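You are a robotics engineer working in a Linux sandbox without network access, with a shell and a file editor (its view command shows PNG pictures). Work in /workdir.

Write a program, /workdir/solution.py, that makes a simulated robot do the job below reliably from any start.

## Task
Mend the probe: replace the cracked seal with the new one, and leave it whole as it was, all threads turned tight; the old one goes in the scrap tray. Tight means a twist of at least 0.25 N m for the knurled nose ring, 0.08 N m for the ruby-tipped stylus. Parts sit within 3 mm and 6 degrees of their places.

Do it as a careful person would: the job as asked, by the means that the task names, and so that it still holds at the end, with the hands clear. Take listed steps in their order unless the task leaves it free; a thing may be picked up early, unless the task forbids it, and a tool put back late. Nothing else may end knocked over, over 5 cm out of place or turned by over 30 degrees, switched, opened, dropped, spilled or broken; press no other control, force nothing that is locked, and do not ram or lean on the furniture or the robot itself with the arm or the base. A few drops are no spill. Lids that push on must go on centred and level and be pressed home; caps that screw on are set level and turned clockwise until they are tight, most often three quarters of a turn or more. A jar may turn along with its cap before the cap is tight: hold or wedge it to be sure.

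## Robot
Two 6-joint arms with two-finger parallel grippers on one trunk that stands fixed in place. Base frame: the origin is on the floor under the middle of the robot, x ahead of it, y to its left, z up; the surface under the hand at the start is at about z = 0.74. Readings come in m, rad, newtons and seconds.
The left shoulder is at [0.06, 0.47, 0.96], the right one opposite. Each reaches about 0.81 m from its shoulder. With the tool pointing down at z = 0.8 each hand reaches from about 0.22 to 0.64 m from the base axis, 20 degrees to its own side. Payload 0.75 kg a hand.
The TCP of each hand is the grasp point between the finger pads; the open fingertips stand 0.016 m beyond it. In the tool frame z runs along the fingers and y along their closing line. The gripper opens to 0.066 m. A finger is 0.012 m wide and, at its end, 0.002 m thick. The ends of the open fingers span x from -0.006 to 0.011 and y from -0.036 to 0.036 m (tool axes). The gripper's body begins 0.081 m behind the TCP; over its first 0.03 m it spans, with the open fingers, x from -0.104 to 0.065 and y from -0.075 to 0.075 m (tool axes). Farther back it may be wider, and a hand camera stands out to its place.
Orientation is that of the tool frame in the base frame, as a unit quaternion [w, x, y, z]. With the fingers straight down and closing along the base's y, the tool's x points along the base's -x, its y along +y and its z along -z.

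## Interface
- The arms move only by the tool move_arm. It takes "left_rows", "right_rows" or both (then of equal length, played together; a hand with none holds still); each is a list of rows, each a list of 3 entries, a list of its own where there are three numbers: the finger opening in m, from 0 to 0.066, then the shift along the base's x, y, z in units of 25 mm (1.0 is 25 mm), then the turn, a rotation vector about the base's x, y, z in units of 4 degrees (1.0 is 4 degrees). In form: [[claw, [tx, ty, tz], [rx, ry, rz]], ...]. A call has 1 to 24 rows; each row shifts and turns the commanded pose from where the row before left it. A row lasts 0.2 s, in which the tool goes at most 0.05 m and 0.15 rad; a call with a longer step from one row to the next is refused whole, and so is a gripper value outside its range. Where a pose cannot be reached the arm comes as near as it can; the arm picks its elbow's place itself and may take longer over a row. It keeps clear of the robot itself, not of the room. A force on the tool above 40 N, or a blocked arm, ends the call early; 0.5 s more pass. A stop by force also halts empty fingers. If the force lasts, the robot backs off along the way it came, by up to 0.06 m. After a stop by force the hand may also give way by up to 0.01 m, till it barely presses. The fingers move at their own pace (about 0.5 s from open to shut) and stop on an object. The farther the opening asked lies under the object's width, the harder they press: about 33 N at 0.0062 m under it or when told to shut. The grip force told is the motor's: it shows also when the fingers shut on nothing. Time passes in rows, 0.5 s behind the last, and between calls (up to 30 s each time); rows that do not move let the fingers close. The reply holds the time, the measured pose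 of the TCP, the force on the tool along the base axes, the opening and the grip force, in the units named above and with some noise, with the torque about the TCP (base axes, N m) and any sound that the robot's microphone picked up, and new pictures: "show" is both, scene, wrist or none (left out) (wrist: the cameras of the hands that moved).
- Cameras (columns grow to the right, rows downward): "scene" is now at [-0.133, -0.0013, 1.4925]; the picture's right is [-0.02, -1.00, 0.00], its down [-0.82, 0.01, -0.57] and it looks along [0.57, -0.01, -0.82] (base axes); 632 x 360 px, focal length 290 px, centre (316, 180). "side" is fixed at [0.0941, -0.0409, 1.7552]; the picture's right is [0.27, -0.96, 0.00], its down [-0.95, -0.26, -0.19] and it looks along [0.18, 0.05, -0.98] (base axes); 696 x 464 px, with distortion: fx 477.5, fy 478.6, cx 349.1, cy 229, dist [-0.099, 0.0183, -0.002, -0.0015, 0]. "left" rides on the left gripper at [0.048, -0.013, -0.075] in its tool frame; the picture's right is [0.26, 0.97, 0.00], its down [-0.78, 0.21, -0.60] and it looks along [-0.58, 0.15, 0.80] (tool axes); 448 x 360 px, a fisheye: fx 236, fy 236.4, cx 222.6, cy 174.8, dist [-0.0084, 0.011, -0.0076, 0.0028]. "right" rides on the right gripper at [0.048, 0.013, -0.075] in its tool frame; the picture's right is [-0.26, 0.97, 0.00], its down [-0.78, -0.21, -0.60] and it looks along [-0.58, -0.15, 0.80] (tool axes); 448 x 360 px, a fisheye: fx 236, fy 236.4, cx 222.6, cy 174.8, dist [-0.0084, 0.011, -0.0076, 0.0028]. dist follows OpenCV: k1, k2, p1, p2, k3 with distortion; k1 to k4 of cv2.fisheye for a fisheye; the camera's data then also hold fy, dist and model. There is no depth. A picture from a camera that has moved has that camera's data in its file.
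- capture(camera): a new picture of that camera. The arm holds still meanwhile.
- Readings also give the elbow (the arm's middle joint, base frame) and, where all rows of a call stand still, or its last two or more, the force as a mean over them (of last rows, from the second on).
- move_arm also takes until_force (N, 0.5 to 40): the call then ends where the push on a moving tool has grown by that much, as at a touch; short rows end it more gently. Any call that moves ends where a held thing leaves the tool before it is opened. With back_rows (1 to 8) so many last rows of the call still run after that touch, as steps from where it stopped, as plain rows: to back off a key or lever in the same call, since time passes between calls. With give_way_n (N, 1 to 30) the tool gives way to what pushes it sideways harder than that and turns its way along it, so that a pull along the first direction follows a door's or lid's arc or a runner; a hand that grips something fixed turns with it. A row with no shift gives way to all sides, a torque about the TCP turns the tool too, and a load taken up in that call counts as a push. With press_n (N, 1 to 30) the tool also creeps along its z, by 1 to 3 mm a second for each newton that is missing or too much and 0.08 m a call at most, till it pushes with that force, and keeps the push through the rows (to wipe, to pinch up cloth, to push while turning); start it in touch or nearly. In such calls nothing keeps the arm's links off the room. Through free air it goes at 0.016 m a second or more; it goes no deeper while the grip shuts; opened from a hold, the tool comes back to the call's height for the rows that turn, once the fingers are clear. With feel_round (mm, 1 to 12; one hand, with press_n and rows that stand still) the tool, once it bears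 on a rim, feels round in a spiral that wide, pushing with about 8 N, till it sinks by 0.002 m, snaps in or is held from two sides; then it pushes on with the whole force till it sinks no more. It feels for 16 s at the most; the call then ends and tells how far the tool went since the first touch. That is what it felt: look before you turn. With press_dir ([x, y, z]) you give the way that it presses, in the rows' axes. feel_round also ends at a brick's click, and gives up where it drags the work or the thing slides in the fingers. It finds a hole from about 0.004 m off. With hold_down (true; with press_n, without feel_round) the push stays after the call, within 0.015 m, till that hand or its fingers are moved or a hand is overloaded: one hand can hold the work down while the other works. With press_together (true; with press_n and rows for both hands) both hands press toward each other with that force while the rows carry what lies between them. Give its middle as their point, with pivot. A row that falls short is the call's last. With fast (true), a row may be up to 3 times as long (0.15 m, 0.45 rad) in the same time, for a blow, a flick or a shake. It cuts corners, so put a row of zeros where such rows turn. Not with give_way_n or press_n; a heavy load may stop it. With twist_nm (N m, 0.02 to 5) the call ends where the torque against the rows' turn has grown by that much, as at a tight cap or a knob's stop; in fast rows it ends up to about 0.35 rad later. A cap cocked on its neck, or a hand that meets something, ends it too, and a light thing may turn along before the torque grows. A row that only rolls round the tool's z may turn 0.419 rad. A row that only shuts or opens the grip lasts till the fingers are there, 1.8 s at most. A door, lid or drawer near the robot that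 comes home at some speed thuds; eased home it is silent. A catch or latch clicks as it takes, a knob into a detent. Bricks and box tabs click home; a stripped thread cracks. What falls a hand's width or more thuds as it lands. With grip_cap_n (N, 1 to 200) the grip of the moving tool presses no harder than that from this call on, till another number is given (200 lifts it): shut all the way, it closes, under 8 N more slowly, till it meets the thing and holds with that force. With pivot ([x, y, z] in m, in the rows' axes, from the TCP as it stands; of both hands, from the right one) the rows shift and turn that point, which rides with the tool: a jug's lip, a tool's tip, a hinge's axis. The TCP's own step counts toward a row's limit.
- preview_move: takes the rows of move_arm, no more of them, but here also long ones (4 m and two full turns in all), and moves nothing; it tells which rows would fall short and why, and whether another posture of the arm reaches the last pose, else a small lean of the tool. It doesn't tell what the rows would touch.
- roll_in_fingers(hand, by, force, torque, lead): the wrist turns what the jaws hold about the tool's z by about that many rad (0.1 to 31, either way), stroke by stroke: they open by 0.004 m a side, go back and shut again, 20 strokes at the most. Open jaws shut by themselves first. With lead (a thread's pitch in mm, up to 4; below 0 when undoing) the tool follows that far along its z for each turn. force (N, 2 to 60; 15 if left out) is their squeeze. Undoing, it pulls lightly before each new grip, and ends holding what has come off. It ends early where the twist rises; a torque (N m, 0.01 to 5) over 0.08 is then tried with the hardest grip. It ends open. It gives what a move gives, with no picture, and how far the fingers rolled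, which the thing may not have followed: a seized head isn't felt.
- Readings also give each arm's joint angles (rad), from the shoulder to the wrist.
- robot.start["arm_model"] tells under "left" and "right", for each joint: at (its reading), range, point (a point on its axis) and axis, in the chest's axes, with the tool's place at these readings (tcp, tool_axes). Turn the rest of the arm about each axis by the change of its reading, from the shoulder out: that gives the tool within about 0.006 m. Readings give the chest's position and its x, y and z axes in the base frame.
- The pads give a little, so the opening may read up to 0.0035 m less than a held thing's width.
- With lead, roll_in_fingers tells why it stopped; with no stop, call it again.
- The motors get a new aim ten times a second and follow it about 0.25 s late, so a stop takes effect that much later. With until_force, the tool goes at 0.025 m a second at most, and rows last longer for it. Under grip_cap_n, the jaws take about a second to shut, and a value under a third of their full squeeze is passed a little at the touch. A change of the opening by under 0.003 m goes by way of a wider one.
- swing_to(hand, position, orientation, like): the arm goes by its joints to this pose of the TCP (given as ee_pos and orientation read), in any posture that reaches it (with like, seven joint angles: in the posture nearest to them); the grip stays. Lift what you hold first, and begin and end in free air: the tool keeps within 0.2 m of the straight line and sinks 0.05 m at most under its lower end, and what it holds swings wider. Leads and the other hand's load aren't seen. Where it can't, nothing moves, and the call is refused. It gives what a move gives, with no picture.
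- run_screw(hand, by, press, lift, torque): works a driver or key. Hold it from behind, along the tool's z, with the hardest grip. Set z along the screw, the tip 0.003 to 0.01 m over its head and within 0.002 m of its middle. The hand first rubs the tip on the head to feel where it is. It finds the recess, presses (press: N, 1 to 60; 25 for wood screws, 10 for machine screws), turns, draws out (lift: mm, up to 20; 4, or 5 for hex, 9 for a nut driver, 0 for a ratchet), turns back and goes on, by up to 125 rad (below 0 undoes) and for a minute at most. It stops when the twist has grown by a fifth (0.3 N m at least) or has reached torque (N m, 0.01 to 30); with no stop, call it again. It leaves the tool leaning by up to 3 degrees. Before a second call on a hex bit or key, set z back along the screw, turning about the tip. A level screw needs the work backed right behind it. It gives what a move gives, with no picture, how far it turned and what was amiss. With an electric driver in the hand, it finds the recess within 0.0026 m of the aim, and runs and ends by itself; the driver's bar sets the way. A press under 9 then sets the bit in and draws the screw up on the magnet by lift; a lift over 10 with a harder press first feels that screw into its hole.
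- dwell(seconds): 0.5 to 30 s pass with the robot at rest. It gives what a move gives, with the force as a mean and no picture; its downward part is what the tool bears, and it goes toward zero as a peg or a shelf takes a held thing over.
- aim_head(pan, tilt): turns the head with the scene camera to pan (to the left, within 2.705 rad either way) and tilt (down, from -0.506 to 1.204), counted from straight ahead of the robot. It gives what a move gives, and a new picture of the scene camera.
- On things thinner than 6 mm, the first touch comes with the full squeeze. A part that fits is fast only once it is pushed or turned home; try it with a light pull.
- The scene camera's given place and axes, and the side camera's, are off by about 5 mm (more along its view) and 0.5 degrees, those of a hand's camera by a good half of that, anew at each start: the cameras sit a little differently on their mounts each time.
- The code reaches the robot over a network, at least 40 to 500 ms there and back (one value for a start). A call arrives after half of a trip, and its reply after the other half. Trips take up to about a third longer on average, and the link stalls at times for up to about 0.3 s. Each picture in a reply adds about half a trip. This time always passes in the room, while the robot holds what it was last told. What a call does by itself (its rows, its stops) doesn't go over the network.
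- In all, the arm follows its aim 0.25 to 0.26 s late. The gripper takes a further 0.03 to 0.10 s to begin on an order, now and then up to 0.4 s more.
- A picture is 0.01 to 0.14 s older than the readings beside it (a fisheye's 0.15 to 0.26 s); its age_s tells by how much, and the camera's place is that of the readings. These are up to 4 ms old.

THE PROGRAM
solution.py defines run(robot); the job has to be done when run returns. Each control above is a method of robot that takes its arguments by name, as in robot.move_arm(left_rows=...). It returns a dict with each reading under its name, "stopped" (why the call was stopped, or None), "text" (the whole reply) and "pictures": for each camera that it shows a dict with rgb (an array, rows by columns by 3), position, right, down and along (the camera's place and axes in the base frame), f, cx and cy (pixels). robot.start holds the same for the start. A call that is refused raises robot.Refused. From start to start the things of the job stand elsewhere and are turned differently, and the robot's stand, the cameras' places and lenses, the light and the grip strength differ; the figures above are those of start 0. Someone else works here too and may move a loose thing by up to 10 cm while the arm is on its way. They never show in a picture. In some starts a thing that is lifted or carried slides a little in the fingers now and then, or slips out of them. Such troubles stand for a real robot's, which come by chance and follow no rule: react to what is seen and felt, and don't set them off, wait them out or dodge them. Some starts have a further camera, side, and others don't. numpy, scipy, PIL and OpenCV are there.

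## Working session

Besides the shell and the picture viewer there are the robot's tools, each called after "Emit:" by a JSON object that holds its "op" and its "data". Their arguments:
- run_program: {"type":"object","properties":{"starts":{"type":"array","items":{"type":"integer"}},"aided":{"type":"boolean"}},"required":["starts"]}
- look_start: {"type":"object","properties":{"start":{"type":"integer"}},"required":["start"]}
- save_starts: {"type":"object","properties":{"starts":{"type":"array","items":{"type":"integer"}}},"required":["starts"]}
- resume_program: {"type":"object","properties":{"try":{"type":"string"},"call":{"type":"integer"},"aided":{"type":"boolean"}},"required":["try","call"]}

Start 0 reads:
t: 0.0
left_ee_pos: [0.311, 0.1691, 1.0774]
left_orientation: [-0.007, 0.002, 1.0, 0.008]
left_wrist_force: [-0.1, -0.4, 0.3]
left_ft_torque: [0.01, 0.0, 0.03]
left_finger_gap: 0.066
left_finger_force: 0.0
left_joint angles: [0.874, 0.127, 0.0, 1.353, 0.002, 1.682, 0.871]
left_elbow: [0.122, 0.3951, 1.2498]
right_ee_pos: [0.3138, -0.1633, 1.1042]
right_orientation: [-0.006, -0.003, 1.0, -0.007]
right_wrist_force: [-0.3, 0.1, 0.2]
right_ft_torque: [-0.02, 0.01, 0.04]
right_finger_gap: 0.066
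right_finger_force: 0.1
right_joint angles: [0.88, 0.162, 0.0, 1.215, 0.002, 1.784, 0.874]
right_elbow: [0.1282, -0.387, 1.2459]
chest position: [0.0001, -0.0001, 0.9601]
chest axes: [[1.0, 0.0, 0.0], [0.0, 1.0, 0.0], [0.0, 0.0, 1.0]]
head pan, tilt: [-0.017, 0.962]
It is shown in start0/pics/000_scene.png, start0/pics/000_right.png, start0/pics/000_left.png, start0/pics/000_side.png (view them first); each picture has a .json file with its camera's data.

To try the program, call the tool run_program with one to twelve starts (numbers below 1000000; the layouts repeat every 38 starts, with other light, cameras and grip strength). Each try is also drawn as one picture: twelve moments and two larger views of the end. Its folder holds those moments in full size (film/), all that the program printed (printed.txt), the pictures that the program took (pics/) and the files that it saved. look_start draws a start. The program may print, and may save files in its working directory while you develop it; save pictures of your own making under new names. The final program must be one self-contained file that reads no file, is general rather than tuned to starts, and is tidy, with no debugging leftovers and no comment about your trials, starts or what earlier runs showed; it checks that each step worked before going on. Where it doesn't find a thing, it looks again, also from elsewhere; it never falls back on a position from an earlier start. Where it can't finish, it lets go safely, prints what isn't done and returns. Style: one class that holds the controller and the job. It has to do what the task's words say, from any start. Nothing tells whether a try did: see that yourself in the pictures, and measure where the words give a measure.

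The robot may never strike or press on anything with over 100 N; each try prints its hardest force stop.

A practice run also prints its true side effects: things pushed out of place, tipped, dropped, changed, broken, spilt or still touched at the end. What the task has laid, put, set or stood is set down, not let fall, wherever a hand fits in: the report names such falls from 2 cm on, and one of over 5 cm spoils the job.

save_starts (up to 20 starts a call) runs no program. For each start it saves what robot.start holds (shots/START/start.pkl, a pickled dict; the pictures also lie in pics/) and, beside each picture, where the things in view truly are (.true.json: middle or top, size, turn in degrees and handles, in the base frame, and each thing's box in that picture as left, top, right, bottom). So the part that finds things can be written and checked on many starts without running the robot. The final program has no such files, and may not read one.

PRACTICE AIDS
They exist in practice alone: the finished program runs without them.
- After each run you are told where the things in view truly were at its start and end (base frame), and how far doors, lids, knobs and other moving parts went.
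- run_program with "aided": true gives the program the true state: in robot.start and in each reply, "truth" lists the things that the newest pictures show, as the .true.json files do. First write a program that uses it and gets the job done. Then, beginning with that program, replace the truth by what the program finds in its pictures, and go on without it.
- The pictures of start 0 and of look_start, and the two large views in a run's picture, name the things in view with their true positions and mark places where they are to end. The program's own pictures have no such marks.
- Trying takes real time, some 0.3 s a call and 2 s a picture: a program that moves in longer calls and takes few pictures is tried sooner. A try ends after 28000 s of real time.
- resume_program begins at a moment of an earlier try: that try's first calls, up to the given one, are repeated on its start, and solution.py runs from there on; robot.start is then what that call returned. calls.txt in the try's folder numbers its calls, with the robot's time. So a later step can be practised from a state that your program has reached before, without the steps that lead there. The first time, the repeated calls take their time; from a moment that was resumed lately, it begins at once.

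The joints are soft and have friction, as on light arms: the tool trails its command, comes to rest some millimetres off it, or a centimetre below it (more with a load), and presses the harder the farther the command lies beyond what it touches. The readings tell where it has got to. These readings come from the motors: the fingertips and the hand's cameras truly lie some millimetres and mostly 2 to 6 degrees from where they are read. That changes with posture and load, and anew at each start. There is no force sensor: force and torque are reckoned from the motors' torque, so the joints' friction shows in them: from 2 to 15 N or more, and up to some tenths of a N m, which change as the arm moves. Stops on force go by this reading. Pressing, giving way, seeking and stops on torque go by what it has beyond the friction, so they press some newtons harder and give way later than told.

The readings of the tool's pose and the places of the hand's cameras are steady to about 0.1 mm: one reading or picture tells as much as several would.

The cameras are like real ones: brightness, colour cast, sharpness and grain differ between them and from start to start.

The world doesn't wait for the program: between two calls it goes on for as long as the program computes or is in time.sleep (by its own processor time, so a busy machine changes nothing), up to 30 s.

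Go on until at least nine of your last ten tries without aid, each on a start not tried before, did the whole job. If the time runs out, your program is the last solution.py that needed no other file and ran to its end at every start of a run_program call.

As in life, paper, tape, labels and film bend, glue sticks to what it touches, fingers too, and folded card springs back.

```bash
cd /workdir; ls -laR . | head -50; for f in start0/pics/*.json; do echo $f; cat $f; echo; done; nproc; free -g
```

```text
.:
total 16
drwxr-xr-x  4 agent agent 4096 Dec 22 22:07 .
drwxr-xr-x 22 root  root  4096 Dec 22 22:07 ..
drwxr-xr-x  2 agent agent 4096 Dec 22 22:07 pics
drwxr-xr-x  3 agent agent 4096 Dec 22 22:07 start0

./pics:
total 8
drwxr-xr-x 2 agent agent 4096 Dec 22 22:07 .
drwxr-xr-x 4 agent agent 4096 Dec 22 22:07 ..

./start0:
total 12
drwxr-xr-x 3 agent agent 4096 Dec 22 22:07 .
drwxr-xr-x 4 agent agent 4096 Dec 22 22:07 ..
drwxr-xr-x 2 agent agent 4096 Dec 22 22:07 pics

./start0/pics:
total 1196
drwxr-xr-x 2 agent agent   4096 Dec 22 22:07 .
drwxr-xr-x 3 agent agent   4096 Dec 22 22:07 ..
-rw-r--r-- 1 agent agent    274 Jan  1  1970 000_left.json
-rw-r--r-- 1 agent agent 223505 Jan  1  1970 000_left.png
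-rw-r--r-- 1 agent agent    273 Jan  1  1970 000_right.json
-rw-r--r-- 1 agent agent 239036 Jan  1  1970 000_right.png
-rw-r--r-- 1 agent agent    200 Jan  1  1970 000_scene.json
-rw-r--r-- 1 agent agent 315925 Jan  1  1970 000_scene.png
-rw-r--r-- 1 agent agent    274 Jan  1  1970 000_side.json
-rw-r--r-- 1 agent agent 412154 Jan  1  1970 000_side.png
start0/pics/000_left.json
{"position": [0.2637, 0.1549, 1.1523], "right": [-0.2524, 0.9674, 0.0176], "down": [0.7839, 0.1939, 0.5899], "along": [0.5672, 0.1627, -0.8073], "f": 236.0, "cx": 222.6, "cy": 174.8, "fy": 236.4, "dist": [-0.0084, 0.011, -0.0076, 0.0028], "model": "fisheye", "age_s": 0.226}
start0/pics/000_right.json
{"position": [0.267, -0.15, 1.1787], "right": [0.2509, 0.9678, -0.0174], "down": [0.7838, -0.1926, 0.5903], "along": [0.5679, -0.1619, -0.807], "f": 236.0, "cx": 222.6, "cy": 174.8, "fy": 236.4, "dist": [-0.0084, 0.011, -0.0076, 0.0028], "model": "fisheye", "age_s": 0.244}
start0/pics/000_scene.json
{"position": [-0.133, -0.0013, 1.4925], "right": [-0.0179, -0.9998, 0.0], "down": [-0.8204, 0.0147, -0.5716], "along": [0.5715, -0.0102, -0.8206], "f": 290.4, "cx": 316.0, "cy": 180.0, "age_s": 0.095}
start0/pics/000_side.json
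{"position": [0.0941, -0.0409, 1.7552], "right": [0.266, -0.964, 0.0], "down": [-0.9464, -0.2612, -0.1899], "along": [0.183, 0.0505, -0.9818], "f": 477.5, "cx": 349.1, "cy": 229.0, "fy": 478.6, "dist": [-0.099, 0.0183, -0.002, -0.0015, 0], "model": "radial", "age_s": 0.108}
2
               total        used        free      shared  buff/cache   available
Mem:               3           0           3           0           0           3
Swap:              0           0           0
```

View /workdir/start0/pics/000_scene.png

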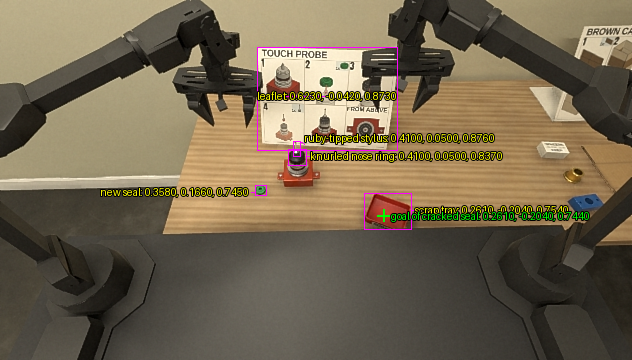

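View /workdir/start0/pics/000_right.png

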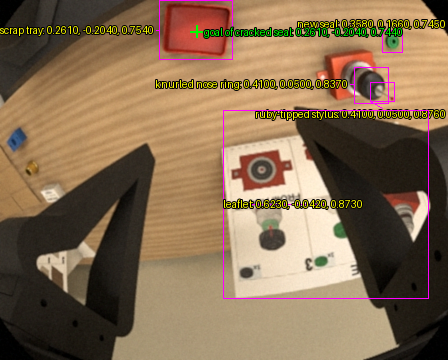

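View /workdir/start0/pics/000_left.png

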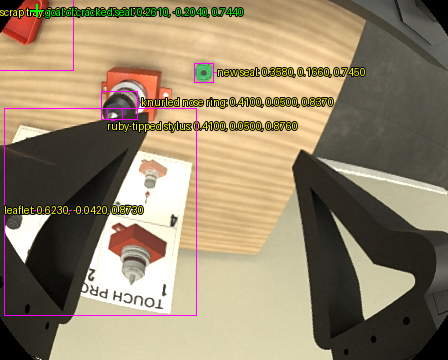

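View /workdir/start0/pics/000_side.png

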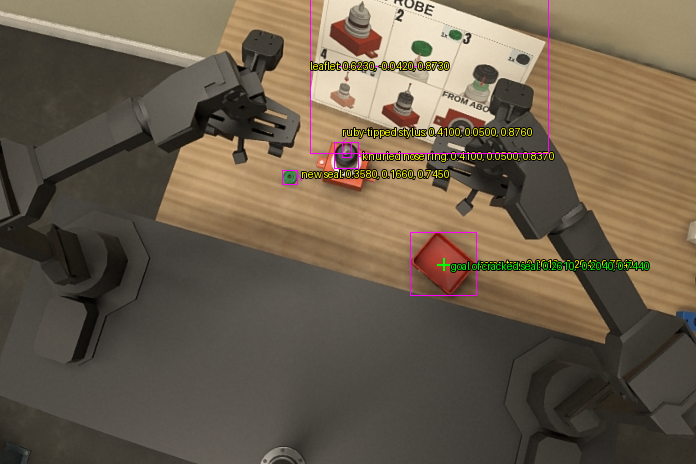

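Emit:
{"op": "save_starts", "data": {"starts": [0,1,2,3,4,5,6,7,8,9,10,11,12,13,14,15,16,17,18,19]}}

```text
shots/0: start.pkl, pics/000_scene.true.json, pics/000_right.true.json, pics/000_left.true.json, pics/000_side.true.json
shots/1: start.pkl, pics/000_scene.true.json, pics/000_right.true.json, pics/000_left.true.json, pics/000_side.true.json
shots/2: start.pkl, pics/000_scene.true.json, pics/000_right.true.json, pics/000_left.true.json, pics/000_side.true.json
shots/3: start.pkl, pics/000_scene.true.json, pics/000_right.true.json, pics/000_left.true.json, pics/000_side.true.json
shots/4: start.pkl, pics/000_scene.true.json, pics/000_right.true.json, pics/000_left.true.json, pics/000_side.true.json
shots/5: start.pkl, pics/000_scene.true.json, pics/000_right.true.json, pics/000_left.true.json, pics/000_side.true.json
shots/6: start.pkl, pics/000_scene.true.json, pics/000_right.true.json, pics/000_left.true.json, pics/000_side.true.json
shots/7: start.pkl, pics/000_scene.true.json, pics/000_right.true.json, pics/000_left.true.json, pics/000_side.true.json
shots/8: start.pkl, pics/000_scene.true.json, pics/000_right.true.json, pics/000_left.true.json, pics/000_side.true.json
shots/9: start.pkl, pics/000_scene.true.json, pics/000_right.true.json, pics/000_left.true.json, pics/000_side.true.json
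shots/10: start.pkl, pics/000_scene.true.json, pics/000_right.true.json, pics/000_left.true.json, pics/000_side.true.json
shots/11: start.pkl, pics/000_scene.true.json, pics/000_right.true.json, pics/000_left.true.json, pics/000_side.true.json
shots/12: start.pkl, pics/000_scene.true.json, pics/000_right.true.json, pics/000_left.true.json, pics/000_side.true.json
shots/13: start.pkl, pics/000_scene.true.json, pics/000_right.true.json, pics/000_left.true.json, pics/000_side.true.json
shots/14: start.pkl, pics/000_scene.true.json, pics/000_right.true.json, pics/000_left.true.json, pics/000_side.true.json
shots/15: start.pkl, pics/000_scene.true.json, pics/000_right.true.json, pics/000_left.true.json, pics/000_side.true.json
shots/16: start.pkl, pics/000_scene.true.json, pics/000_right.true.json, pics/000_left.true.json, pics/000_side.true.json
shots/17: start.pkl, pics/000_scene.true.json, pics/000_right.true.json, pics/000_left.true.json, pics/000_side.true.json
shots/18: start.pkl, pics/000_scene.true.json, pics/000_right.true.json, pics/000_left.true.json, pics/000_side.true.json
shots/19: start.pkl, pics/000_scene.true.json, pics/000_right.true.json, pics/000_left.true.json, pics/000_side.true.json
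```

Emit:
{"op": "save_starts", "data": {"starts": [20,21,22,23,24,25,26,27,28,29,30,31,32,33,34,35,36,37]}}

```text
shots/20: start.pkl, pics/000_scene.true.json, pics/000_right.true.json, pics/000_left.true.json, pics/000_side.true.json
shots/21: start.pkl, pics/000_scene.true.json, pics/000_right.true.json, pics/000_left.true.json, pics/000_side.true.json
shots/22: start.pkl, pics/000_scene.true.json, pics/000_right.true.json, pics/000_left.true.json, pics/000_side.true.json
shots/23: start.pkl, pics/000_scene.true.json, pics/000_right.true.json, pics/000_left.true.json, pics/000_side.true.json
shots/24: start.pkl, pics/000_scene.true.json, pics/000_right.true.json, pics/000_left.true.json, pics/000_side.true.json
shots/25: start.pkl, pics/000_scene.true.json, pics/000_right.true.json, pics/000_left.true.json, pics/000_side.true.json
shots/26: start.pkl, pics/000_scene.true.json, pics/000_right.true.json, pics/000_left.true.json, pics/000_side.true.json
shots/27: start.pkl, pics/000_scene.true.json, pics/000_right.true.json, pics/000_left.true.json, pics/000_side.true.json
shots/28: start.pkl, pics/000_scene.true.json, pics/000_right.true.json, pics/000_left.true.json, pics/000_side.true.json
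shots/29: start.pkl, pics/000_scene.true.json, pics/000_right.true.json, pics/000_left.true.json, pics/000_side.true.json
shots/30: start.pkl, pics/000_scene.true.json, pics/000_right.true.json, pics/000_left.true.json, pics/000_side.true.json
shots/31: start.pkl, pics/000_scene.true.json, pics/000_right.true.json, pics/000_left.true.json, pics/000_side.true.json
shots/32: start.pkl, pics/000_scene.true.json, pics/000_right.true.json, pics/000_left.true.json, pics/000_side.true.json
shots/33: start.pkl, pics/000_scene.true.json, pics/000_right.true.json, pics/000_left.true.json, pics/000_side.true.json
shots/34: start.pkl, pics/000_scene.true.json, pics/000_right.true.json, pics/000_left.true.json, pics/000_side.true.json
shots/35: start.pkl, pics/000_scene.true.json, pics/000_right.true.json, pics/000_left.true.json, pics/000_side.true.json
shots/36: start.pkl, pics/000_scene.true.json, pics/000_right.true.json, pics/000_left.true.json, pics/000_side.true.json
shots/37: start.pkl, pics/000_scene.true.json, pics/000_right.true.json, pics/000_left.true.json, pics/000_side.true.json
```

```bash
cd /workdir; ls -R shots/0; cat shots/0/pics/000_scene.true.json; echo; python3 -c "
import pickle
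d=pickle.load(open('shots/0/start.pkl','rb'))
for k,v in d.items():
    if k=='pictures':
        for c,p in v.items():
            print(c,{a:(b if a!='rgb' else b.shape) for a,b in p.items()})
    else: print(k,':',v)
"; python3 -c "import cv2,scipy,numpy,sys; print(cv2.__version__,scipy.__version__,numpy.__version__,sys.version)"; pip list 2>/dev/null
```

```text
shots/0:
pics
start.pkl

shots/0/pics:
000_left.json
000_left.png
000_left.true.json
000_right.json
000_right.png
000_right.true.json
000_scene.json
000_scene.png
000_scene.true.json
000_side.json
000_side.png
000_side.true.json
{"time_s": 0.0, "things": [{"name": "new seal", "centre": [0.358, 0.166, 0.745], "size": [0.032, 0.032, 0.01], "yaw": -85.0, "tilt": 0, "foot_top_z": [0.74, 0.75], "box": [255, 185, 266, 195]}, {"name": "knurled nose ring", "centre": [0.41, 0.05, 0.837], "size": [0.049, 0.048, 0.023], "yaw": -90.0, "tilt": 0, "foot_top_z": [0.826, 0.849], "box": [288, 149, 306, 165]}, {"name": "ruby-tipped stylus", "centre": [0.41, 0.05, 0.876], "size": [0.018, 0.018, 0.051], "yaw": -90.0, "tilt": 0, "foot_top_z": [0.851, 0.902], "box": [293, 141, 300, 156]}, {"name": "scrap", "top": [0.261, -0.204, 0.744], "size": [0.104, 0.084], "yaw": -116.0}, {"name": "scrap tray", "centre": [0.261, -0.204, 0.754], "size": [0.11, 0.09, 0.028], "yaw": -116.0, "tilt": 0, "foot_top_z": [0.74, 0.768], "box": [364, 193, 411, 229]}, {"name": "leaflet", "centre": [0.623, -0.042, 0.873], "size": [0.42, 0.193, 0.265], "yaw": -96.0, "tilt": 0, "foot_top_z": [0.74, 1.005], "box": [257, 47, 397, 150]}]}
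stopped : None
text : t: 0.0
left_ee_pos: [0.311, 0.1691, 1.0774]
left_orientation: [-0.007, 0.002, 1.0, 0.008]
left_wrist_force: [-0.1, -0.4, 0.3]
left_ft_torque: [0.01, 0.0, 0.03]
left_finger_gap: 0.066
left_finger_force: 0.0
left_joint angles: [0.874, 0.127, 0.0, 1.353, 0.002, 1.682, 0.871]
left_elbow: [0.122, 0.3951, 1.2498]
right_ee_pos: [0.3138, -0.1633, 1.1042]
right_orientation: [-0.006, -0.003, 1.0, -0.007]
right_wrist_force: [-0.3, 0.1, 0.2]
right_ft_torque: [-0.02, 0.01, 0.04]
right_finger_gap: 0.066
right_finger_force: 0.1
right_joint angles: [0.88, 0.162, 0.0, 1.215, 0.002, 1.784, 0.874]
right_elbow: [0.1282, -0.387, 1.2459]
chest position: [0.0001, -0.0001, 0.9601]
chest axes: [[1.0, 0.0, 0.0], [0.0, 1.0, 0.0], [0.0, 0.0, 1.0]]
head pan, tilt: [-0.017, 0.962]
t : 0.0
left_ee_pos : [0.311, 0.1691, 1.0774]
left_orientation : [-0.007, 0.002, 1.0, 0.008]
left_wrist_force : [-0.1, -0.4, 0.3]
left_ft_torque : [0.01, 0.0, 0.03]
left_finger_gap : 0.066
left_finger_force : 0.0
left_joint angles : [0.874, 0.127, 0.0, 1.353, 0.002, 1.682, 0.871]
left_elbow : [0.122, 0.3951, 1.2498]
right_ee_pos : [0.3138, -0.1633, 1.1042]
right_orientation : [-0.006, -0.003, 1.0, -0.007]
right_wrist_force : [-0.3, 0.1, 0.2]
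right_ft_torque : [-0.02, 0.01, 0.04]
right_finger_gap : 0.066
right_finger_force : 0.1
right_joint angles : [0.88, 0.162, 0.0, 1.215, 0.002, 1.784, 0.874]
right_elbow : [0.1282, -0.387, 1.2459]
chest position : [0.0001, -0.0001, 0.9601]
chest axes : [[1.0, 0.0, 0.0], [0.0, 1.0, 0.0], [0.0, 0.0, 1.0]]
head pan, tilt : [-0.017, 0.962]
scene {'position': array([-1.3300e-01, -1.3000e-03,  1.4925e+00]), 'right': array([-0.0179, -0.9998,  0.    ]), 'down': array([-0.8204,  0.0147, -0.5716]), 'along': array([ 0.5715, -0.0102, -0.8206]), 'f': 290.4, 'cx': 316.0, 'cy': 180.0, 'age_s': 0.095, 'rgb': (360, 632, 3)}
right {'position': array([ 0.267 , -0.15  ,  1.1787]), 'right': array([ 0.2509,  0.9678, -0.0174]), 'down': array([ 0.7838, -0.1926,  0.5903]), 'along': array([ 0.5679, -0.1619, -0.807 ]), 'f': 236.0, 'cx': 222.6, 'cy': 174.8, 'fy': 236.4, 'dist': array([-0.0084,  0.011 , -0.0076,  0.0028]), 'model': 'fisheye', 'age_s': 0.244, 'rgb': (360, 448, 3)}
left {'position': array([0.2637, 0.1549, 1.1523]), 'right': array([-0.2524,  0.9674,  0.0176]), 'down': array([0.7839, 0.1939, 0.5899]), 'along': array([ 0.5672,  0.1627, -0.8073]), 'f': 236.0, 'cx': 222.6, 'cy': 174.8, 'fy': 236.4, 'dist': array([-0.0084,  0.011 , -0.0076,  0.0028]), 'model': 'fisheye', 'age_s': 0.226, 'rgb': (360, 448, 3)}
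side {'position': array([ 0.0941, -0.0409,  1.7552]), 'right': array([ 0.266, -0.964,  0.   ]), 'down': array([-0.9464, -0.2612, -0.1899]), 'along': array([ 0.183 ,  0.0505, -0.9818]), 'f': 477.5, 'cx': 349.1, 'cy': 229.0, 'fy': 478.6, 'dist': array([-0.099 ,  0.0183, -0.002 , -0.0015,  0.    ]), 'model': 'radial', 'age_s': 0.108, 'rgb': (464, 696, 3)}
arm_model : {'left': {'at': [0.87511, 0.12793, 0.0, 1.35246, 0.00105, 1.68197, 0.87005], 'range': [[-3.05433, 3.05433], [-1.81514, 1.22173], [0.0, 0.0], [0.03491, 3.10669], [-3.05433, 3.05433], [-1.8326, 2.19911], [-3.05433, 3.05433]], 'point': [[0.06, 0.47, -0.0481], [0.06, 0.47, 0.0], [0.06, 0.47, 0.0], [0.1224, 0.3953, 0.2899], [0.2501, 0.2424, 0.308], [0.3139, 0.1659, 0.317], [0.3124, 0.1675, 0.2123]], 'axis': [[0.0, 0.0, -1.0], [0.7676, 0.6409, 0.0], [0.0, 0.0, 0.0], [0.7676, 0.6409, 0.0], [-0.6383, 0.7645, -0.0902], [0.7676, 0.6409, -0.0011], [0.0141, -0.0153, 0.9998]], 'slides': [False, False, False, False, False, False, False], 'tcp': [0.3112, 0.169, 0.1173], 'tool_axes': [[-0.9999, 0.0042, 0.0134], [0.0044, 0.9999, 0.0152], [-0.0133, 0.0153, -0.9998]]}, 'right': {'at': [0.87912, 0.16266, 0.0, 1.21527, 0.00122, 1.7832, 0.87406], 'range': [[-3.05433, 3.05433], [-1.81514, 1.22173], [0.0, 0.0], [0.03491, 3.10669], [-3.05433, 3.05433], [-1.8326, 2.19911], [-3.05433, 3.05433]], 'point': [[0.06, -0.47, -0.048], [0.06, -0.47, 0.0], [0.06, -0.47, 0.0], [0.1285, -0.3873, 0.2864], [0.2537, -0.2362, 0.3247], [0.3163, -0.1606, 0.3439], [0.3149, -0.1621, 0.2392]], 'axis': [[0.0, 0.0, 1.0], [-0.7701, 0.6379, 0.0], [0.0, 0.0, 0.0], [-0.7701, 0.6379, 0.0], [0.6261, 0.7558, 0.1917], [-0.7703, 0.6377, 0.0012], [-0.0134, -0.0143, -0.9998]], 'slides': [False, False, False, False, False, False, False], 'tcp': [0.3137, -0.1634, 0.1442],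 'tool_axes': [[-0.9999, -0.0044, 0.0127], [-0.0046, 0.9999, -0.0142], [-0.0126, -0.0143, -0.9998]]}}
4.12.0 1.16.1 2.3.5 3.13.15 (main, Aug  5 2026, 12:25:43) [GCC 15.3.0]
```

```bash
cd /workdir; cat > summ.py <<'E'
import json,pickle,glob
for s in range(38):
    th={}
    for f in glob.glob(f'shots/{s}/pics/*.true.json'):
        for t in json.load(open(f))['things']: th[t['name']]=t
    d=pickle.load(open(f'shots/{s}/start.pkl','rb'))
    print(s, 'chest',d['chest position'],d['head pan, tilt'],list(d['pictures']), d['left_ee_pos'],d['right_ee_pos'])
    for n,t in th.items():
        if n!='scrap': print('    ',n,t.get('centre'),t.get('size'),t.get('yaw'),t.get('tilt'),t.get('foot_top_z'))
E
python3 summ.py
```

```text
0 chest [0.0001, -0.0001, 0.9601] [-0.017, 0.962] ['scene', 'right', 'left', 'side'] [0.311, 0.1691, 1.0774] [0.3138, -0.1633, 1.1042]
     new seal [0.358, 0.166, 0.745] [0.032, 0.032, 0.01] -85.0 0 [0.74, 0.75]
     knurled nose ring [0.41, 0.05, 0.837] [0.049, 0.048, 0.023] -90.0 0 [0.826, 0.849]
     ruby-tipped stylus [0.41, 0.05, 0.876] [0.018, 0.018, 0.051] -90.0 0 [0.851, 0.902]
     scrap tray [0.261, -0.204, 0.754] [0.11, 0.09, 0.028] -116.0 0 [0.74, 0.768]
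     leaflet [0.623, -0.042, 0.873] [0.42, 0.193, 0.265] -96.0 0 [0.74, 1.005]
1 chest [0.0, 0.0, 0.9599] [0.236, 0.887] ['scene', 'right', 'left', 'side'] [0.3185, 0.1545, 1.0487] [0.3161, -0.1572, 1.049]
     new seal [0.326, 0.215, 0.745] [0.032, 0.032, 0.01] -156.0 0 [0.74, 0.75]
     knurled nose ring [0.41, 0.05, 0.837] [0.049, 0.048, 0.023] -90.0 0 [0.826, 0.849]
     ruby-tipped stylus [0.41, 0.05, 0.876] [0.018, 0.018, 0.051] -90.0 0 [0.851, 0.902]
     leaflet [0.552, 0.184, 0.873] [0.42, 0.193, 0.265] -89.0 0 [0.74, 1.005]
     scrap tray [0.432, -0.242, 0.754] [0.11, 0.09, 0.028] -66.0 0 [0.74, 0.768]
2 chest [-0.0001, -0.0, 0.9598] [-0.356, 0.972] ['scene', 'right', 'left', 'side'] [0.33, 0.1261, 1.0485] [0.2765, -0.083, 1.0487]
     new seal [0.57, 0.004, 0.745] [0.032, 0.032, 0.01] 36.0 0 [0.74, 0.75]
     knurled nose ring [0.46, 0.1, 0.837] [0.049, 0.048, 0.023] -90.0 0 [0.826, 0.849]
     ruby-tipped stylus [0.46, 0.1, 0.876] [0.018, 0.018, 0.051] -90.0 0 [0.851, 0.902]
     scrap tray [0.365, -0.046, 0.754] [0.11, 0.09, 0.028] -54.0 0 [0.74, 0.768]
3 chest [-0.0001, 0.0, 0.96] [-0.279, 1.107] ['scene', 'right', 'left', 'side'] [0.2833, 0.2135, 1.147] [0.2832, -0.0506, 1.0474]
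     new seal [0.363, 0.284, 0.745] [0.032, 0.032, 0.01] 21.0 0 [0.74, 0.75]
     knurled nose ring [0.41, 0.15, 0.837] [0.049, 0.048, 0.023] -90.0 0 [0.826, 0.849]
     ruby-tipped stylus [0.41, 0.15, 0.876] [0.018, 0.018, 0.051] -90.0 0 [0.851, 0.902]
     scrap tray [0.305, -0.147, 0.754] [0.11, 0.09, 0.028] -116.0 0 [0.74, 0.768]
4 chest [-0.0001, -0.0002, 0.96] [-0.384, 1.021] ['scene', 'right', 'left', 'side'] [0.2713, 0.1016, 1.0735] [0.362, -0.2074, 1.0489]
     new seal [0.439, 0.152, 0.745] [0.032, 0.032, 0.01] -160.0 0 [0.74, 0.75]
     knurled nose ring [0.41, 0.05, 0.837] [0.049, 0.048, 0.023] -90.0 0 [0.826, 0.849]
     ruby-tipped stylus [0.41, 0.05, 0.876] [0.018, 0.018, 0.051] -90.0 0 [0.851, 0.902]
     scrap tray [0.363, -0.25, 0.754] [0.11, 0.09, 0.028] -77.0 0 [0.74, 0.768]
     leaflet [0.693, -0.024, 0.873] [0.42, 0.193, 0.265] -93.0 0 [0.74, 1.005]
5 chest [0.0001, -0.0001, 0.9599] [-0.375, 0.995] ['scene', 'right', 'left', 'side'] [0.334, 0.1156, 1.0487] [0.3205, -0.1493, 1.0488]
     new seal [0.301, 0.105, 0.745] [0.032, 0.032, 0.01] 137.0 0 [0.74, 0.75]
     knurled nose ring [0.46, 0.1, 0.837] [0.049, 0.048, 0.023] -90.0 0 [0.826, 0.849]
     ruby-tipped stylus [0.46, 0.1, 0.876] [0.018, 0.018, 0.051] -90.0 0 [0.851, 0.902]
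     scrap tray [0.419, -0.2, 0.754] [0.11, 0.09, 0.028] -103.0 0 [0.74, 0.768]
     leaflet [0.635, 0.046, 0.873] [0.42, 0.193, 0.265] -91.0 0 [0.74, 1.005]
6 chest [0.0001, -0.0, 0.96] [0.227, 0.951] ['scene', 'right', 'left', 'side'] [0.3572, 0.2175, 1.049] [0.2789, -0.0744, 1.0484]
     new seal [0.273, 0.03, 0.745] [0.032, 0.032, 0.01] -141.0 0 [0.74, 0.75]
     knurled nose ring [0.396, 0.184, 0.837] [0.049, 0.048, 0.023] -45.0 0 [0.826, 0.849]
     ruby-tipped stylus [0.396, 0.184, 0.876] [0.018, 0.018, 0.051] -45.0 0 [0.851, 0.902]
     leaflet [0.58, 0.312, 0.873] [0.42, 0.193, 0.265] -39.0 0 [0.74, 1.005]
     scrap tray [0.508, -0.084, 0.754] [0.11, 0.09, 0.028] -81.0 0 [0.74, 0.768]
7 chest [0.0002, 0.0001, 0.9601] [-0.047, 0.86] ['scene', 'right', 'left', 'side'] [0.288, 0.0231, 1.0471] [0.3411, -0.2424, 1.0875]
     new seal [0.274, -0.04, 0.745] [0.032, 0.032, 0.01] 75.0 0 [0.74, 0.75]
     knurled nose ring [0.36, 0.05, 0.837] [0.049, 0.048, 0.023] -90.0 0 [0.826, 0.849]
     ruby-tipped stylus [0.36, 0.05, 0.876] [0.018, 0.018, 0.051] -90.0 0 [0.851, 0.902]
     scrap tray [0.273, -0.219, 0.754] [0.11, 0.09, 0.028] -127.0 0 [0.74, 0.768]
     leaflet [0.598, -0.069, 0.873] [0.42, 0.193, 0.265] -101.0 0 [0.74, 1.005]
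8 chest [0.0, 0.0, 0.9602] [-0.243, 1.087] ['scene', 'right', 'left', 'side'] [0.2885, 0.0153, 1.0465] [0.2888, -0.205, 1.1148]
     new seal [0.296, 0.02, 0.745] [0.032, 0.032, 0.01] -169.0 0 [0.74, 0.75]
     knurled nose ring [0.41, -0.05, 0.837] [0.049, 0.048, 0.023] -90.0 0 [0.826, 0.849]
     ruby-tipped stylus [0.41, -0.05, 0.876] [0.018, 0.018, 0.051] -90.0 0 [0.851, 0.902]
     scrap tray [0.328, -0.256, 0.754] [0.11, 0.09, 0.028] -70.0 0 [0.74, 0.768]
     leaflet [0.625, 0.02, 0.873] [0.42, 0.193, 0.265] -82.0 0 [0.74, 1.005]
9 chest [0.0001, -0.0, 0.9601] [0.26, 0.99] ['scene', 'right', 'left', 'side'] [0.276, 0.0872, 1.075] [0.3219, -0.1457, 1.0492]
     new seal [0.526, -0.013, 0.745] [0.032, 0.032, 0.01] -77.0 0 [0.74, 0.75]
     knurled nose ring [0.41, 0.05, 0.837] [0.049, 0.048, 0.023] -90.0 0 [0.826, 0.849]
     ruby-tipped stylus [0.41, 0.05, 0.876] [0.018, 0.018, 0.051] -90.0 0 [0.851, 0.902]
     scrap tray [0.415, -0.167, 0.754] [0.11, 0.09, 0.028] -101.0 0 [0.74, 0.768]
10 chest [-0.0, 0.0001, 0.96] [-0.009, 0.96] ['scene', 'right', 'left', 'side'] [0.3136, 0.1658, 1.1113] [0.326, -0.1349, 1.0487]
     new seal [0.567, 0.007, 0.745] [0.032, 0.032, 0.01] 44.0 0 [0.74, 0.75]
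     knurled nose ring [0.46, 0.1, 0.837] [0.049, 0.048, 0.023] -90.0 0 [0.826, 0.849]
     ruby-tipped stylus [0.46, 0.1, 0.876] [0.018, 0.018, 0.051] -90.0 0 [0.851, 0.902]
     scrap tray [0.327, -0.081, 0.754] [0.11, 0.09, 0.028] -75.0 0 [0.74, 0.768]
11 chest [-0.0, 0.0, 0.96] [0.286, 1.11] ['scene', 'right', 'left', 'side'] [0.2735, 0.0944, 1.0894] [0.2696, -0.1041, 1.1067]
     new seal [0.276, 0.091, 0.745] [0.032, 0.032, 0.01] -69.0 0 [0.74, 0.75]
     knurled nose ring [0.41, 0.05, 0.837] [0.049, 0.048, 0.023] -90.0 0 [0.826, 0.849]
     ruby-tipped stylus [0.41, 0.05, 0.876] [0.018, 0.018, 0.051] -90.0 0 [0.851, 0.902]
     scrap tray [0.348, -0.139, 0.754] [0.11, 0.09, 0.028] -105.0 0 [0.74, 0.768]
     leaflet [0.61, 0.059, 0.873] [0.42, 0.193, 0.265] -75.0 0 [0.74, 1.005]
12 chest [0.0, -0.0, 0.9601] [-0.628, 0.852] ['scene', 'right', 'left', 'side'] [0.2785, 0.0785, 1.0484] [0.368, -0.3172, 1.0755]
     new seal [0.387, 0.098, 0.745] [0.032, 0.032, 0.01] 92.0 0 [0.74, 0.75]
     knurled nose ring [0.46, -0.05, 0.837] [0.049, 0.048, 0.023] -90.0 0 [0.826, 0.849]
     ruby-tipped stylus [0.46, -0.05, 0.876] [0.018, 0.018, 0.051] -90.0 0 [0.851, 0.902]
     scrap tray [0.304, -0.304, 0.754] [0.11, 0.09, 0.028] -96.0 0 [0.74, 0.768]
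13 chest [-0.0001, -0.0001, 0.96] [0.349, 0.897] ['scene', 'right', 'left', 'side'] [0.326, 0.3199, 1.0999] [0.2867, -0.0173, 1.0472]
     new seal [0.373, 0.234, 0.745] [0.032, 0.032, 0.01] 57.0 0 [0.74, 0.75]
     knurled nose ring [0.325, 0.184, 0.837] [0.049, 0.048, 0.023] -45.0 0 [0.826, 0.849]
     ruby-tipped stylus [0.325, 0.184, 0.876] [0.018, 0.018, 0.051] -45.0 0 [0.851, 0.902]
     scrap tray [0.494, -0.025, 0.754] [0.11, 0.09, 0.028] -40.0 0 [0.74, 0.768]
     leaflet [0.602, 0.313, 0.873] [0.42, 0.193, 0.265] -58.0 0 [0.74, 1.005]
14 chest [0.0001, 0.0, 0.96] [0.337, 1.002] ['scene', 'right', 'left', 'side'] [0.318, 0.155, 1.0486] [0.2712, -0.0994, 1.0743]
     new seal [0.511, 0.305, 0.745] [0.032, 0.032, 0.01] -32.0 0 [0.74, 0.75]
     knurled nose ring [0.41, 0.05, 0.837] [0.049, 0.048, 0.023] -90.0 0 [0.826, 0.849]
     ruby-tipped stylus [0.41, 0.05, 0.876] [0.018, 0.018, 0.051] -90.0 0 [0.851, 0.902]
     scrap tray [0.348, -0.267, 0.754] [0.11, 0.09, 0.028] -123.0 0 [0.74, 0.768]
     leaflet [0.621, -0.078, 0.873] [0.42, 0.193, 0.265] -81.0 0 [0.74, 1.005]
15 chest [-0.0, -0.0, 0.96] [-0.38, 1.145] ['scene', 'right', 'left', 'side'] [0.3138, 0.1632, 1.0494] [0.3211, -0.1466, 1.049]
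     new seal [0.506, 0.022, 0.745] [0.032, 0.032, 0.01] -59.0 0 [0.74, 0.75]
     knurled nose ring [0.46, 0.1, 0.837] [0.049, 0.048, 0.023] -90.0 0 [0.826, 0.849]
     ruby-tipped stylus [0.46, 0.1, 0.876] [0.018, 0.018, 0.051] -90.0 0 [0.851, 0.902]
     scrap tray [0.323, -0.055, 0.754] [0.11, 0.09, 0.028] -75.0 0 [0.74, 0.768]
16 chest [-0.0001, -0.0, 0.96] [-0.377, 0.799] ['scene', 'right', 'left', 'side'] [0.285, 0.0493, 1.0757] [0.3549, -0.2819, 1.0815]
     new seal [0.299, 0.023, 0.745] [0.032, 0.032, 0.01] -149.0 0 [0.74, 0.75]
     knurled nose ring [0.46, -0.1, 0.837] [0.049, 0.048, 0.023] -90.0 0 [0.826, 0.849]
     ruby-tipped stylus [0.46, -0.1, 0.876] [0.018, 0.018, 0.051] -90.0 0 [0.851, 0.902]
     scrap tray [0.315, -0.261, 0.754] [0.11, 0.09, 0.028] -88.0 0 [0.74, 0.768]
     leaflet [0.666, -0.158, 0.873] [0.42, 0.193, 0.265] -109.0 0 [0.74, 1.005]
17 chest [-0.0, 0.0001, 0.96] [0.504, 1.063] ['scene', 'right', 'left', 'side'] [0.3983, 0.4439, 1.1237] [0.2877, 0.004, 1.0494]
     new seal [0.395, 0.308, 0.745] [0.032, 0.032, 0.01] 141.0 0 [0.74, 0.75]
     knurled nose ring [0.361, 0.219, 0.837] [0.049, 0.048, 0.023] -45.0 0 [0.826, 0.849]
     ruby-tipped stylus [0.361, 0.219, 0.876] [0.018, 0.018, 0.051] -45.0 0 [0.851, 0.902]
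     scrap tray [0.395, 0.0, 0.754] [0.11, 0.09, 0.028] -42.0 0 [0.74, 0.768]
     leaflet [0.518, 0.401, 0.873] [0.42, 0.193, 0.265] -40.0 0 [0.74, 1.005]
18 chest [0.0001, -0.0, 0.9599] [0.122, 0.895] ['scene', 'right', 'left', 'side'] [0.2802, 0.072, 1.0478] [0.3088, -0.1721, 1.0495]
     new seal [0.337, 0.151, 0.745] [0.032, 0.032, 0.01] -86.0 0 [0.74, 0.75]
     knurled nose ring [0.36, -0.05, 0.837] [0.049, 0.048, 0.023] -90.0 0 [0.826, 0.849]
     ruby-tipped stylus [0.36, -0.05, 0.876] [0.018, 0.018, 0.051] -90.0 0 [0.851, 0.902]
     scrap tray [0.294, -0.284, 0.754] [0.11, 0.09, 0.028] -88.0 0 [0.74, 0.768]
     leaflet [0.547, -0.094, 0.873] [0.42, 0.193, 0.265] -88.0 0 [0.74, 1.005]
19 chest [-0.0, 0.0001, 0.9601] [0.077, 1.035] ['scene', 'right', 'left', 'side'] [0.2846, 0.2121, 1.1476] [0.2778, -0.0766, 1.048]
     new seal [0.367, 0.26, 0.745] [0.032, 0.032, 0.01] -41.0 0 [0.74, 0.75]
     knurled nose ring [0.41, 0.1, 0.837] [0.049, 0.048, 0.023] -90.0 0 [0.826, 0.849]
     ruby-tipped stylus [0.41, 0.1, 0.876] [0.018, 0.018, 0.051] -90.0 0 [0.851, 0.902]
     scrap tray [0.394, -0.101, 0.754] [0.11, 0.09, 0.028] -121.0 0 [0.74, 0.768]
20 chest [-0.0001, -0.0001, 0.96] [-0.075, 0.834] ['scene', 'right', 'left', 'side'] [0.2877, 0.2069, 1.124] [0.2773, -0.0815, 1.0482]
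     new seal [0.277, 0.163, 0.745] [0.032, 0.032, 0.01] -75.0 0 [0.74, 0.75]
     knurled nose ring [0.46, 0.1, 0.837] [0.049, 0.048, 0.023] -90.0 0 [0.826, 0.849]
     ruby-tipped stylus [0.46, 0.1, 0.876] [0.018, 0.018, 0.051] -90.0 0 [0.851, 0.902]
     scrap tray [0.342, -0.127, 0.754] [0.11, 0.09, 0.028] -79.0 0 [0.74, 0.768]
     leaflet [0.662, -0.021, 0.873] [0.42, 0.193, 0.265] -71.0 0 [0.74, 1.005]
21 chest [-0.0001, 0.0002, 0.96] [-0.213, 1.105] ['scene', 'right', 'left', 'side'] [0.2767, 0.0859, 1.0804] [0.3104, -0.1695, 1.0495]
     new seal [0.447, -0.023, 0.745] [0.032, 0.032, 0.01] 47.0 0 [0.74, 0.75]
     knurled nose ring [0.41, 0.05, 0.837] [0.049, 0.048, 0.023] -90.0 0 [0.826, 0.849]
     ruby-tipped stylus [0.41, 0.05, 0.876] [0.018, 0.018, 0.051] -90.0 0 [0.851, 0.902]
     scrap tray [0.388, -0.143, 0.754] [0.11, 0.09, 0.028] -79.0 0 [0.74, 0.768]
22 chest [-0.0001, -0.0, 0.9599] [-0.25, 1.031] ['scene', 'right', 'left', 'side'] [0.3341, 0.1145, 1.0482] [0.3295, -0.1257, 1.0485]
     new seal [0.26, 0.105, 0.745] [0.032, 0.032, 0.01] -29.0 0 [0.74, 0.75]
     knurled nose ring [0.36, 0.0, 0.837] [0.049, 0.048, 0.023] -90.0 0 [0.826, 0.849]
     ruby-tipped stylus [0.36, 0.0, 0.876] [0.018, 0.018, 0.051] -90.0 0 [0.851, 0.902]
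     scrap tray [0.275, -0.133, 0.754] [0.11, 0.09, 0.028] -107.0 0 [0.74, 0.768]
     leaflet [0.611, -0.084, 0.873] [0.42, 0.193, 0.265] -86.0 0 [0.74, 1.005]
23 chest [-0.0001, 0.0001, 0.9602] [-0.415, 0.803] ['scene', 'right', 'left', 'side'] [0.2868, 0.0391, 1.0477] [0.2838, -0.2128, 1.1394]
     new seal [0.317, -0.017, 0.745] [0.032, 0.032, 0.01] 38.0 0 [0.74, 0.75]
     knurled nose ring [0.41, -0.1, 0.837] [0.049, 0.048, 0.023] -90.0 0 [0.826, 0.849]
     ruby-tipped stylus [0.41, -0.1, 0.876] [0.018, 0.018, 0.051] -90.0 0 [0.851, 0.902]
     scrap tray [0.367, -0.237, 0.754] [0.11, 0.09, 0.028] -116.0 0 [0.74, 0.768]
24 chest [0.0001, 0.0001, 0.9601] [-0.098, 1.012] ['scene', 'right', 'left', 'side'] [0.335, 0.1127, 1.0485] [0.3588, -0.2134, 1.0495]
     new seal [0.448, 0.185, 0.745] [0.032, 0.032, 0.01] -167.0 0 [0.74, 0.75]
     knurled nose ring [0.41, -0.05, 0.837] [0.049, 0.048, 0.023] -90.0 0 [0.826, 0.849]
     ruby-tipped stylus [0.41, -0.05, 0.876] [0.018, 0.018, 0.051] -90.0 0 [0.851, 0.902]
     scrap tray [0.277, -0.278, 0.754] [0.11, 0.09, 0.028] -99.0 0 [0.74, 0.768]
     leaflet [0.576, -0.104, 0.873] [0.42, 0.193, 0.265] -96.0 0 [0.74, 1.005]
25 chest [-0.0, 0.0, 0.9601] [0.468, 0.82] ['scene', 'right', 'left', 'side'] [0.3545, 0.2211, 1.0747] [0.2844, -0.0478, 1.0811]
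     new seal [0.456, 0.21, 0.745] [0.032, 0.032, 0.01] -70.0 0 [0.74, 0.75]
     knurled nose ring [0.46, 0.1, 0.837] [0.049, 0.048, 0.023] -90.0 0 [0.826, 0.849]
     ruby-tipped stylus [0.46, 0.1, 0.876] [0.018, 0.018, 0.051] -90.0 0 [0.851, 0.902]
     scrap tray [0.352, -0.113, 0.754] [0.11, 0.09, 0.028] -113.0 0 [0.74, 0.768]
26 chest [0.0001, -0.0002, 0.9601] [-0.03, 1.059] ['scene', 'right', 'left', 'side'] [0.2607, 0.1271, 1.11] [0.3177, -0.1543, 1.0494]
     new seal [0.315, 0.102, 0.745] [0.032, 0.032, 0.01] 119.0 0 [0.74, 0.75]
     knurled nose ring [0.41, 0.05, 0.837] [0.049, 0.048, 0.023] -90.0 0 [0.826, 0.849]
     ruby-tipped stylus [0.41, 0.05, 0.876] [0.018, 0.018, 0.051] -90.0 0 [0.851, 0.902]
     scrap tray [0.285, -0.181, 0.754] [0.11, 0.09, 0.028] -84.0 0 [0.74, 0.768]
27 chest [-0.0, 0.0001, 0.9599] [0.115, 0.826] ['scene', 'right', 'left', 'side'] [0.2785, 0.0799, 1.0484] [0.2978, -0.1911, 1.1103]
     new seal [0.229, 0.119, 0.745] [0.032, 0.032, 0.01] -113.0 0 [0.74, 0.75]
     knurled nose ring [0.41, -0.05, 0.837] [0.049, 0.048, 0.023] -90.0 0 [0.826, 0.849]
     ruby-tipped stylus [0.41, -0.05, 0.876] [0.018, 0.018, 0.051] -90.0 0 [0.851, 0.902]
     scrap tray [0.42, -0.306, 0.754] [0.11, 0.09, 0.028] -58.0 0 [0.74, 0.768]
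28 chest [0.0, 0.0001, 0.9601] [-0.178, 0.759] ['scene', 'right', 'left', 'side'] [0.2829, 0.059, 1.0756] [0.2957, -0.1946, 1.0918]
     new seal [0.435, 0.088, 0.745] [0.032, 0.032, 0.01] 92.0 0 [0.74, 0.75]
     knurled nose ring [0.41, 0.0, 0.837] [0.049, 0.048, 0.023] -90.0 0 [0.826, 0.849]
     ruby-tipped stylus [0.41, 0.0, 0.876] [0.018, 0.018, 0.051] -90.0 0 [0.851, 0.902]
     scrap tray [0.389, -0.291, 0.754] [0.11, 0.09, 0.028] -128.0 0 [0.74, 0.768]
29 chest [-0.0, 0.0, 0.9598] [-0.225, 0.787] ['scene', 'right', 'left', 'side'] [0.2877, 0.2071, 1.1407] [0.286, -0.0279, 1.0473]
     new seal [0.359, 0.275, 0.745] [0.032, 0.032, 0.01] 35.0 0 [0.74, 0.75]
     knurled nose ring [0.325, 0.184, 0.837] [0.049, 0.048, 0.023] -45.0 0 [0.826, 0.849]
     ruby-tipped stylus [0.325, 0.184, 0.876] [0.018, 0.018, 0.051] -45.0 0 [0.851, 0.902]
     scrap tray [0.438, -0.105, 0.754] [0.11, 0.09, 0.028] -15.0 0 [0.74, 0.768]
     leaflet [0.494, 0.365, 0.873] [0.42, 0.193, 0.265] -41.0 0 [0.74, 1.005]
30 chest [-0.0, -0.0, 0.96] [0.199, 0.866] ['scene', 'right', 'left', 'side'] [0.3133, 0.1647, 1.0847] [0.3301, -0.1246, 1.0487]
     new seal [0.234, 0.014, 0.745] [0.032, 0.032, 0.01] 4.0 0 [0.74, 0.75]
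     knurled nose ring [0.325, 0.184, 0.837] [0.049, 0.048, 0.023] -45.0 0 [0.826, 0.849]
     ruby-tipped stylus [0.325, 0.184, 0.876] [0.018, 0.018, 0.051] -45.0 0 [0.851, 0.902]
     scrap tray [0.444, -0.073, 0.754] [0.11, 0.09, 0.028] -46.0 0 [0.74, 0.768]
     leaflet [0.541, 0.364, 0.873] [0.42, 0.193, 0.265] -59.0 0 [0.74, 1.005]
31 chest [-0.0002, -0.0001, 0.9599] [-0.293, 0.909] ['scene', 'right', 'left', 'side'] [0.3296, 0.128, 1.0481] [0.3246, -0.1401, 1.0489]
     new seal [0.276, 0.198, 0.745] [0.032, 0.032, 0.01] 134.0 0 [0.74, 0.75]
     knurled nose ring [0.36, 0.0, 0.837] [0.049, 0.048, 0.023] -90.0 0 [0.826, 0.849]
     ruby-tipped stylus [0.36, 0.0, 0.876] [0.018, 0.018, 0.051] -90.0 0 [0.851, 0.902]
     scrap tray [0.373, -0.158, 0.754] [0.11, 0.09, 0.028] -53.0 0 [0.74, 0.768]
     leaflet [0.617, 0.108, 0.873] [0.42, 0.193, 0.265] -91.0 0 [0.74, 1.005]
32 chest [0.0002, -0.0, 0.96] [-0.07, 0.826] ['scene', 'right', 'left', 'side'] [0.2806, 0.0694, 1.0481] [0.2908, -0.2019, 1.1326]
     new seal [0.248, -0.059, 0.745] [0.032, 0.032, 0.01] -152.0 0 [0.74, 0.75]
     knurled nose ring [0.41, 0.0, 0.837] [0.049, 0.048, 0.023] -90.0 0 [0.826, 0.849]
     ruby-tipped stylus [0.41, 0.0, 0.876] [0.018, 0.018, 0.051] -90.0 0 [0.851, 0.902]
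     scrap tray [0.296, -0.162, 0.754] [0.11, 0.09, 0.028] -83.0 0 [0.74, 0.768]
     leaflet [0.648, -0.032, 0.873] [0.42, 0.193, 0.265] -92.0 0 [0.74, 1.005]
33 chest [0.0, -0.0, 0.9598] [-0.257, 1.042] ['scene', 'right', 'left', 'side'] [0.3229, 0.1457, 1.0487] [0.3127, -0.1654, 1.0491]
     new seal [0.288, 0.223, 0.745] [0.032, 0.032, 0.01] 81.0 0 [0.74, 0.75]
     knurled nose ring [0.36, 0.0, 0.837] [0.049, 0.048, 0.023] -90.0 0 [0.826, 0.849]
     ruby-tipped stylus [0.36, 0.0, 0.876] [0.018, 0.018, 0.051] -90.0 0 [0.851, 0.902]
     scrap tray [0.388, -0.23, 0.754] [0.11, 0.09, 0.028] -112.0 0 [0.74, 0.768]
     leaflet [0.626, 0.093, 0.873] [0.42, 0.193, 0.265] -102.0 0 [0.74, 1.005]
34 chest [0.0, 0.0001, 0.9601] [-0.25, 0.995] ['scene', 'right', 'left', 'side'] [0.3123, 0.1664, 1.0491] [0.2681, -0.1082, 1.1017]
     new seal [0.332, 0.096, 0.745] [0.032, 0.032, 0.01] -16.0 0 [0.74, 0.75]
     knurled nose ring [0.46, 0.1, 0.837] [0.049, 0.048, 0.023] -90.0 0 [0.826, 0.849]
     ruby-tipped stylus [0.46, 0.1, 0.876] [0.018, 0.018, 0.051] -90.0 0 [0.851, 0.902]
     scrap tray [0.403, -0.059, 0.754] [0.11, 0.09, 0.028] -66.0 0 [0.74, 0.768]
     leaflet [0.645, 0.132, 0.873] [0.42, 0.193, 0.265] -94.0 0 [0.74, 1.005]
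35 chest [0.0, -0.0, 0.9599] [-0.628, 1.098] ['scene', 'right', 'left', 'side'] [0.2807, 0.0696, 1.0478] [0.3412, -0.2413, 1.0502]
     new seal [0.418, 0.046, 0.745] [0.032, 0.032, 0.01] -132.0 0 [0.74, 0.75]
     knurled nose ring [0.41, -0.05, 0.837] [0.049, 0.048, 0.023] -90.0 0 [0.826, 0.849]
     ruby-tipped stylus [0.41, -0.05, 0.876] [0.018, 0.018, 0.051] -90.0 0 [0.851, 0.902]
     scrap tray [0.408, -0.284, 0.754] [0.11, 0.09, 0.028] -53.0 0 [0.74, 0.768]
     leaflet [0.647, 0.063, 0.873] [0.42, 0.193, 0.265] -104.0 0 [0.74, 1.005]
36 chest [0.0002, -0.0002, 0.9601] [-0.239, 0.864] ['scene', 'right', 'left', 'side'] [0.3069, 0.1777, 1.0903] [0.2656, -0.1139, 1.0746]
     new seal [0.302, 0.107, 0.745] [0.032, 0.032, 0.01] 5.0 0 [0.74, 0.75]
     knurled nose ring [0.46, 0.1, 0.837] [0.049, 0.048, 0.023] -90.0 0 [0.826, 0.849]
     ruby-tipped stylus [0.46, 0.1, 0.876] [0.018, 0.018, 0.051] -90.0 0 [0.851, 0.902]
     scrap tray [0.402, -0.119, 0.754] [0.11, 0.09, 0.028] -61.0 0 [0.74, 0.768]
37 chest [0.0002, 0.0001, 0.9601] [-0.396, 0.782] ['scene', 'right', 'left', 'side'] [0.3328, 0.1188, 1.0487] [0.3083, -0.1732, 1.0821]
     new seal [0.382, 0.106, 0.745] [0.032, 0.032, 0.01] 43.0 0 [0.74, 0.75]
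     knurled nose ring [0.36, 0.0, 0.837] [0.049, 0.048, 0.023] -90.0 0 [0.826, 0.849]
     ruby-tipped stylus [0.36, 0.0, 0.876] [0.018, 0.018, 0.051] -90.0 0 [0.851, 0.902]
     scrap tray [0.27, -0.25, 0.754] [0.11, 0.09, 0.028] -100.0 0 [0.74, 0.768]
     leaflet [0.62, 0.056, 0.873] [0.42, 0.193, 0.265] -87.0 0 [0.74, 1.005]
```

```bash
cd /workdir; mkdir -p v; python3 -c "
import cv2,numpy as np
ims=[cv2.imread(f'shots/{s}/pics/000_scene.png') for s in range(12)]
g=np.vstack([np.hstack(ims[i*3:i*3+3]) for i in range(4)])
cv2.imwrite('v/a.png',g)
"
```

```text
(no output)
```

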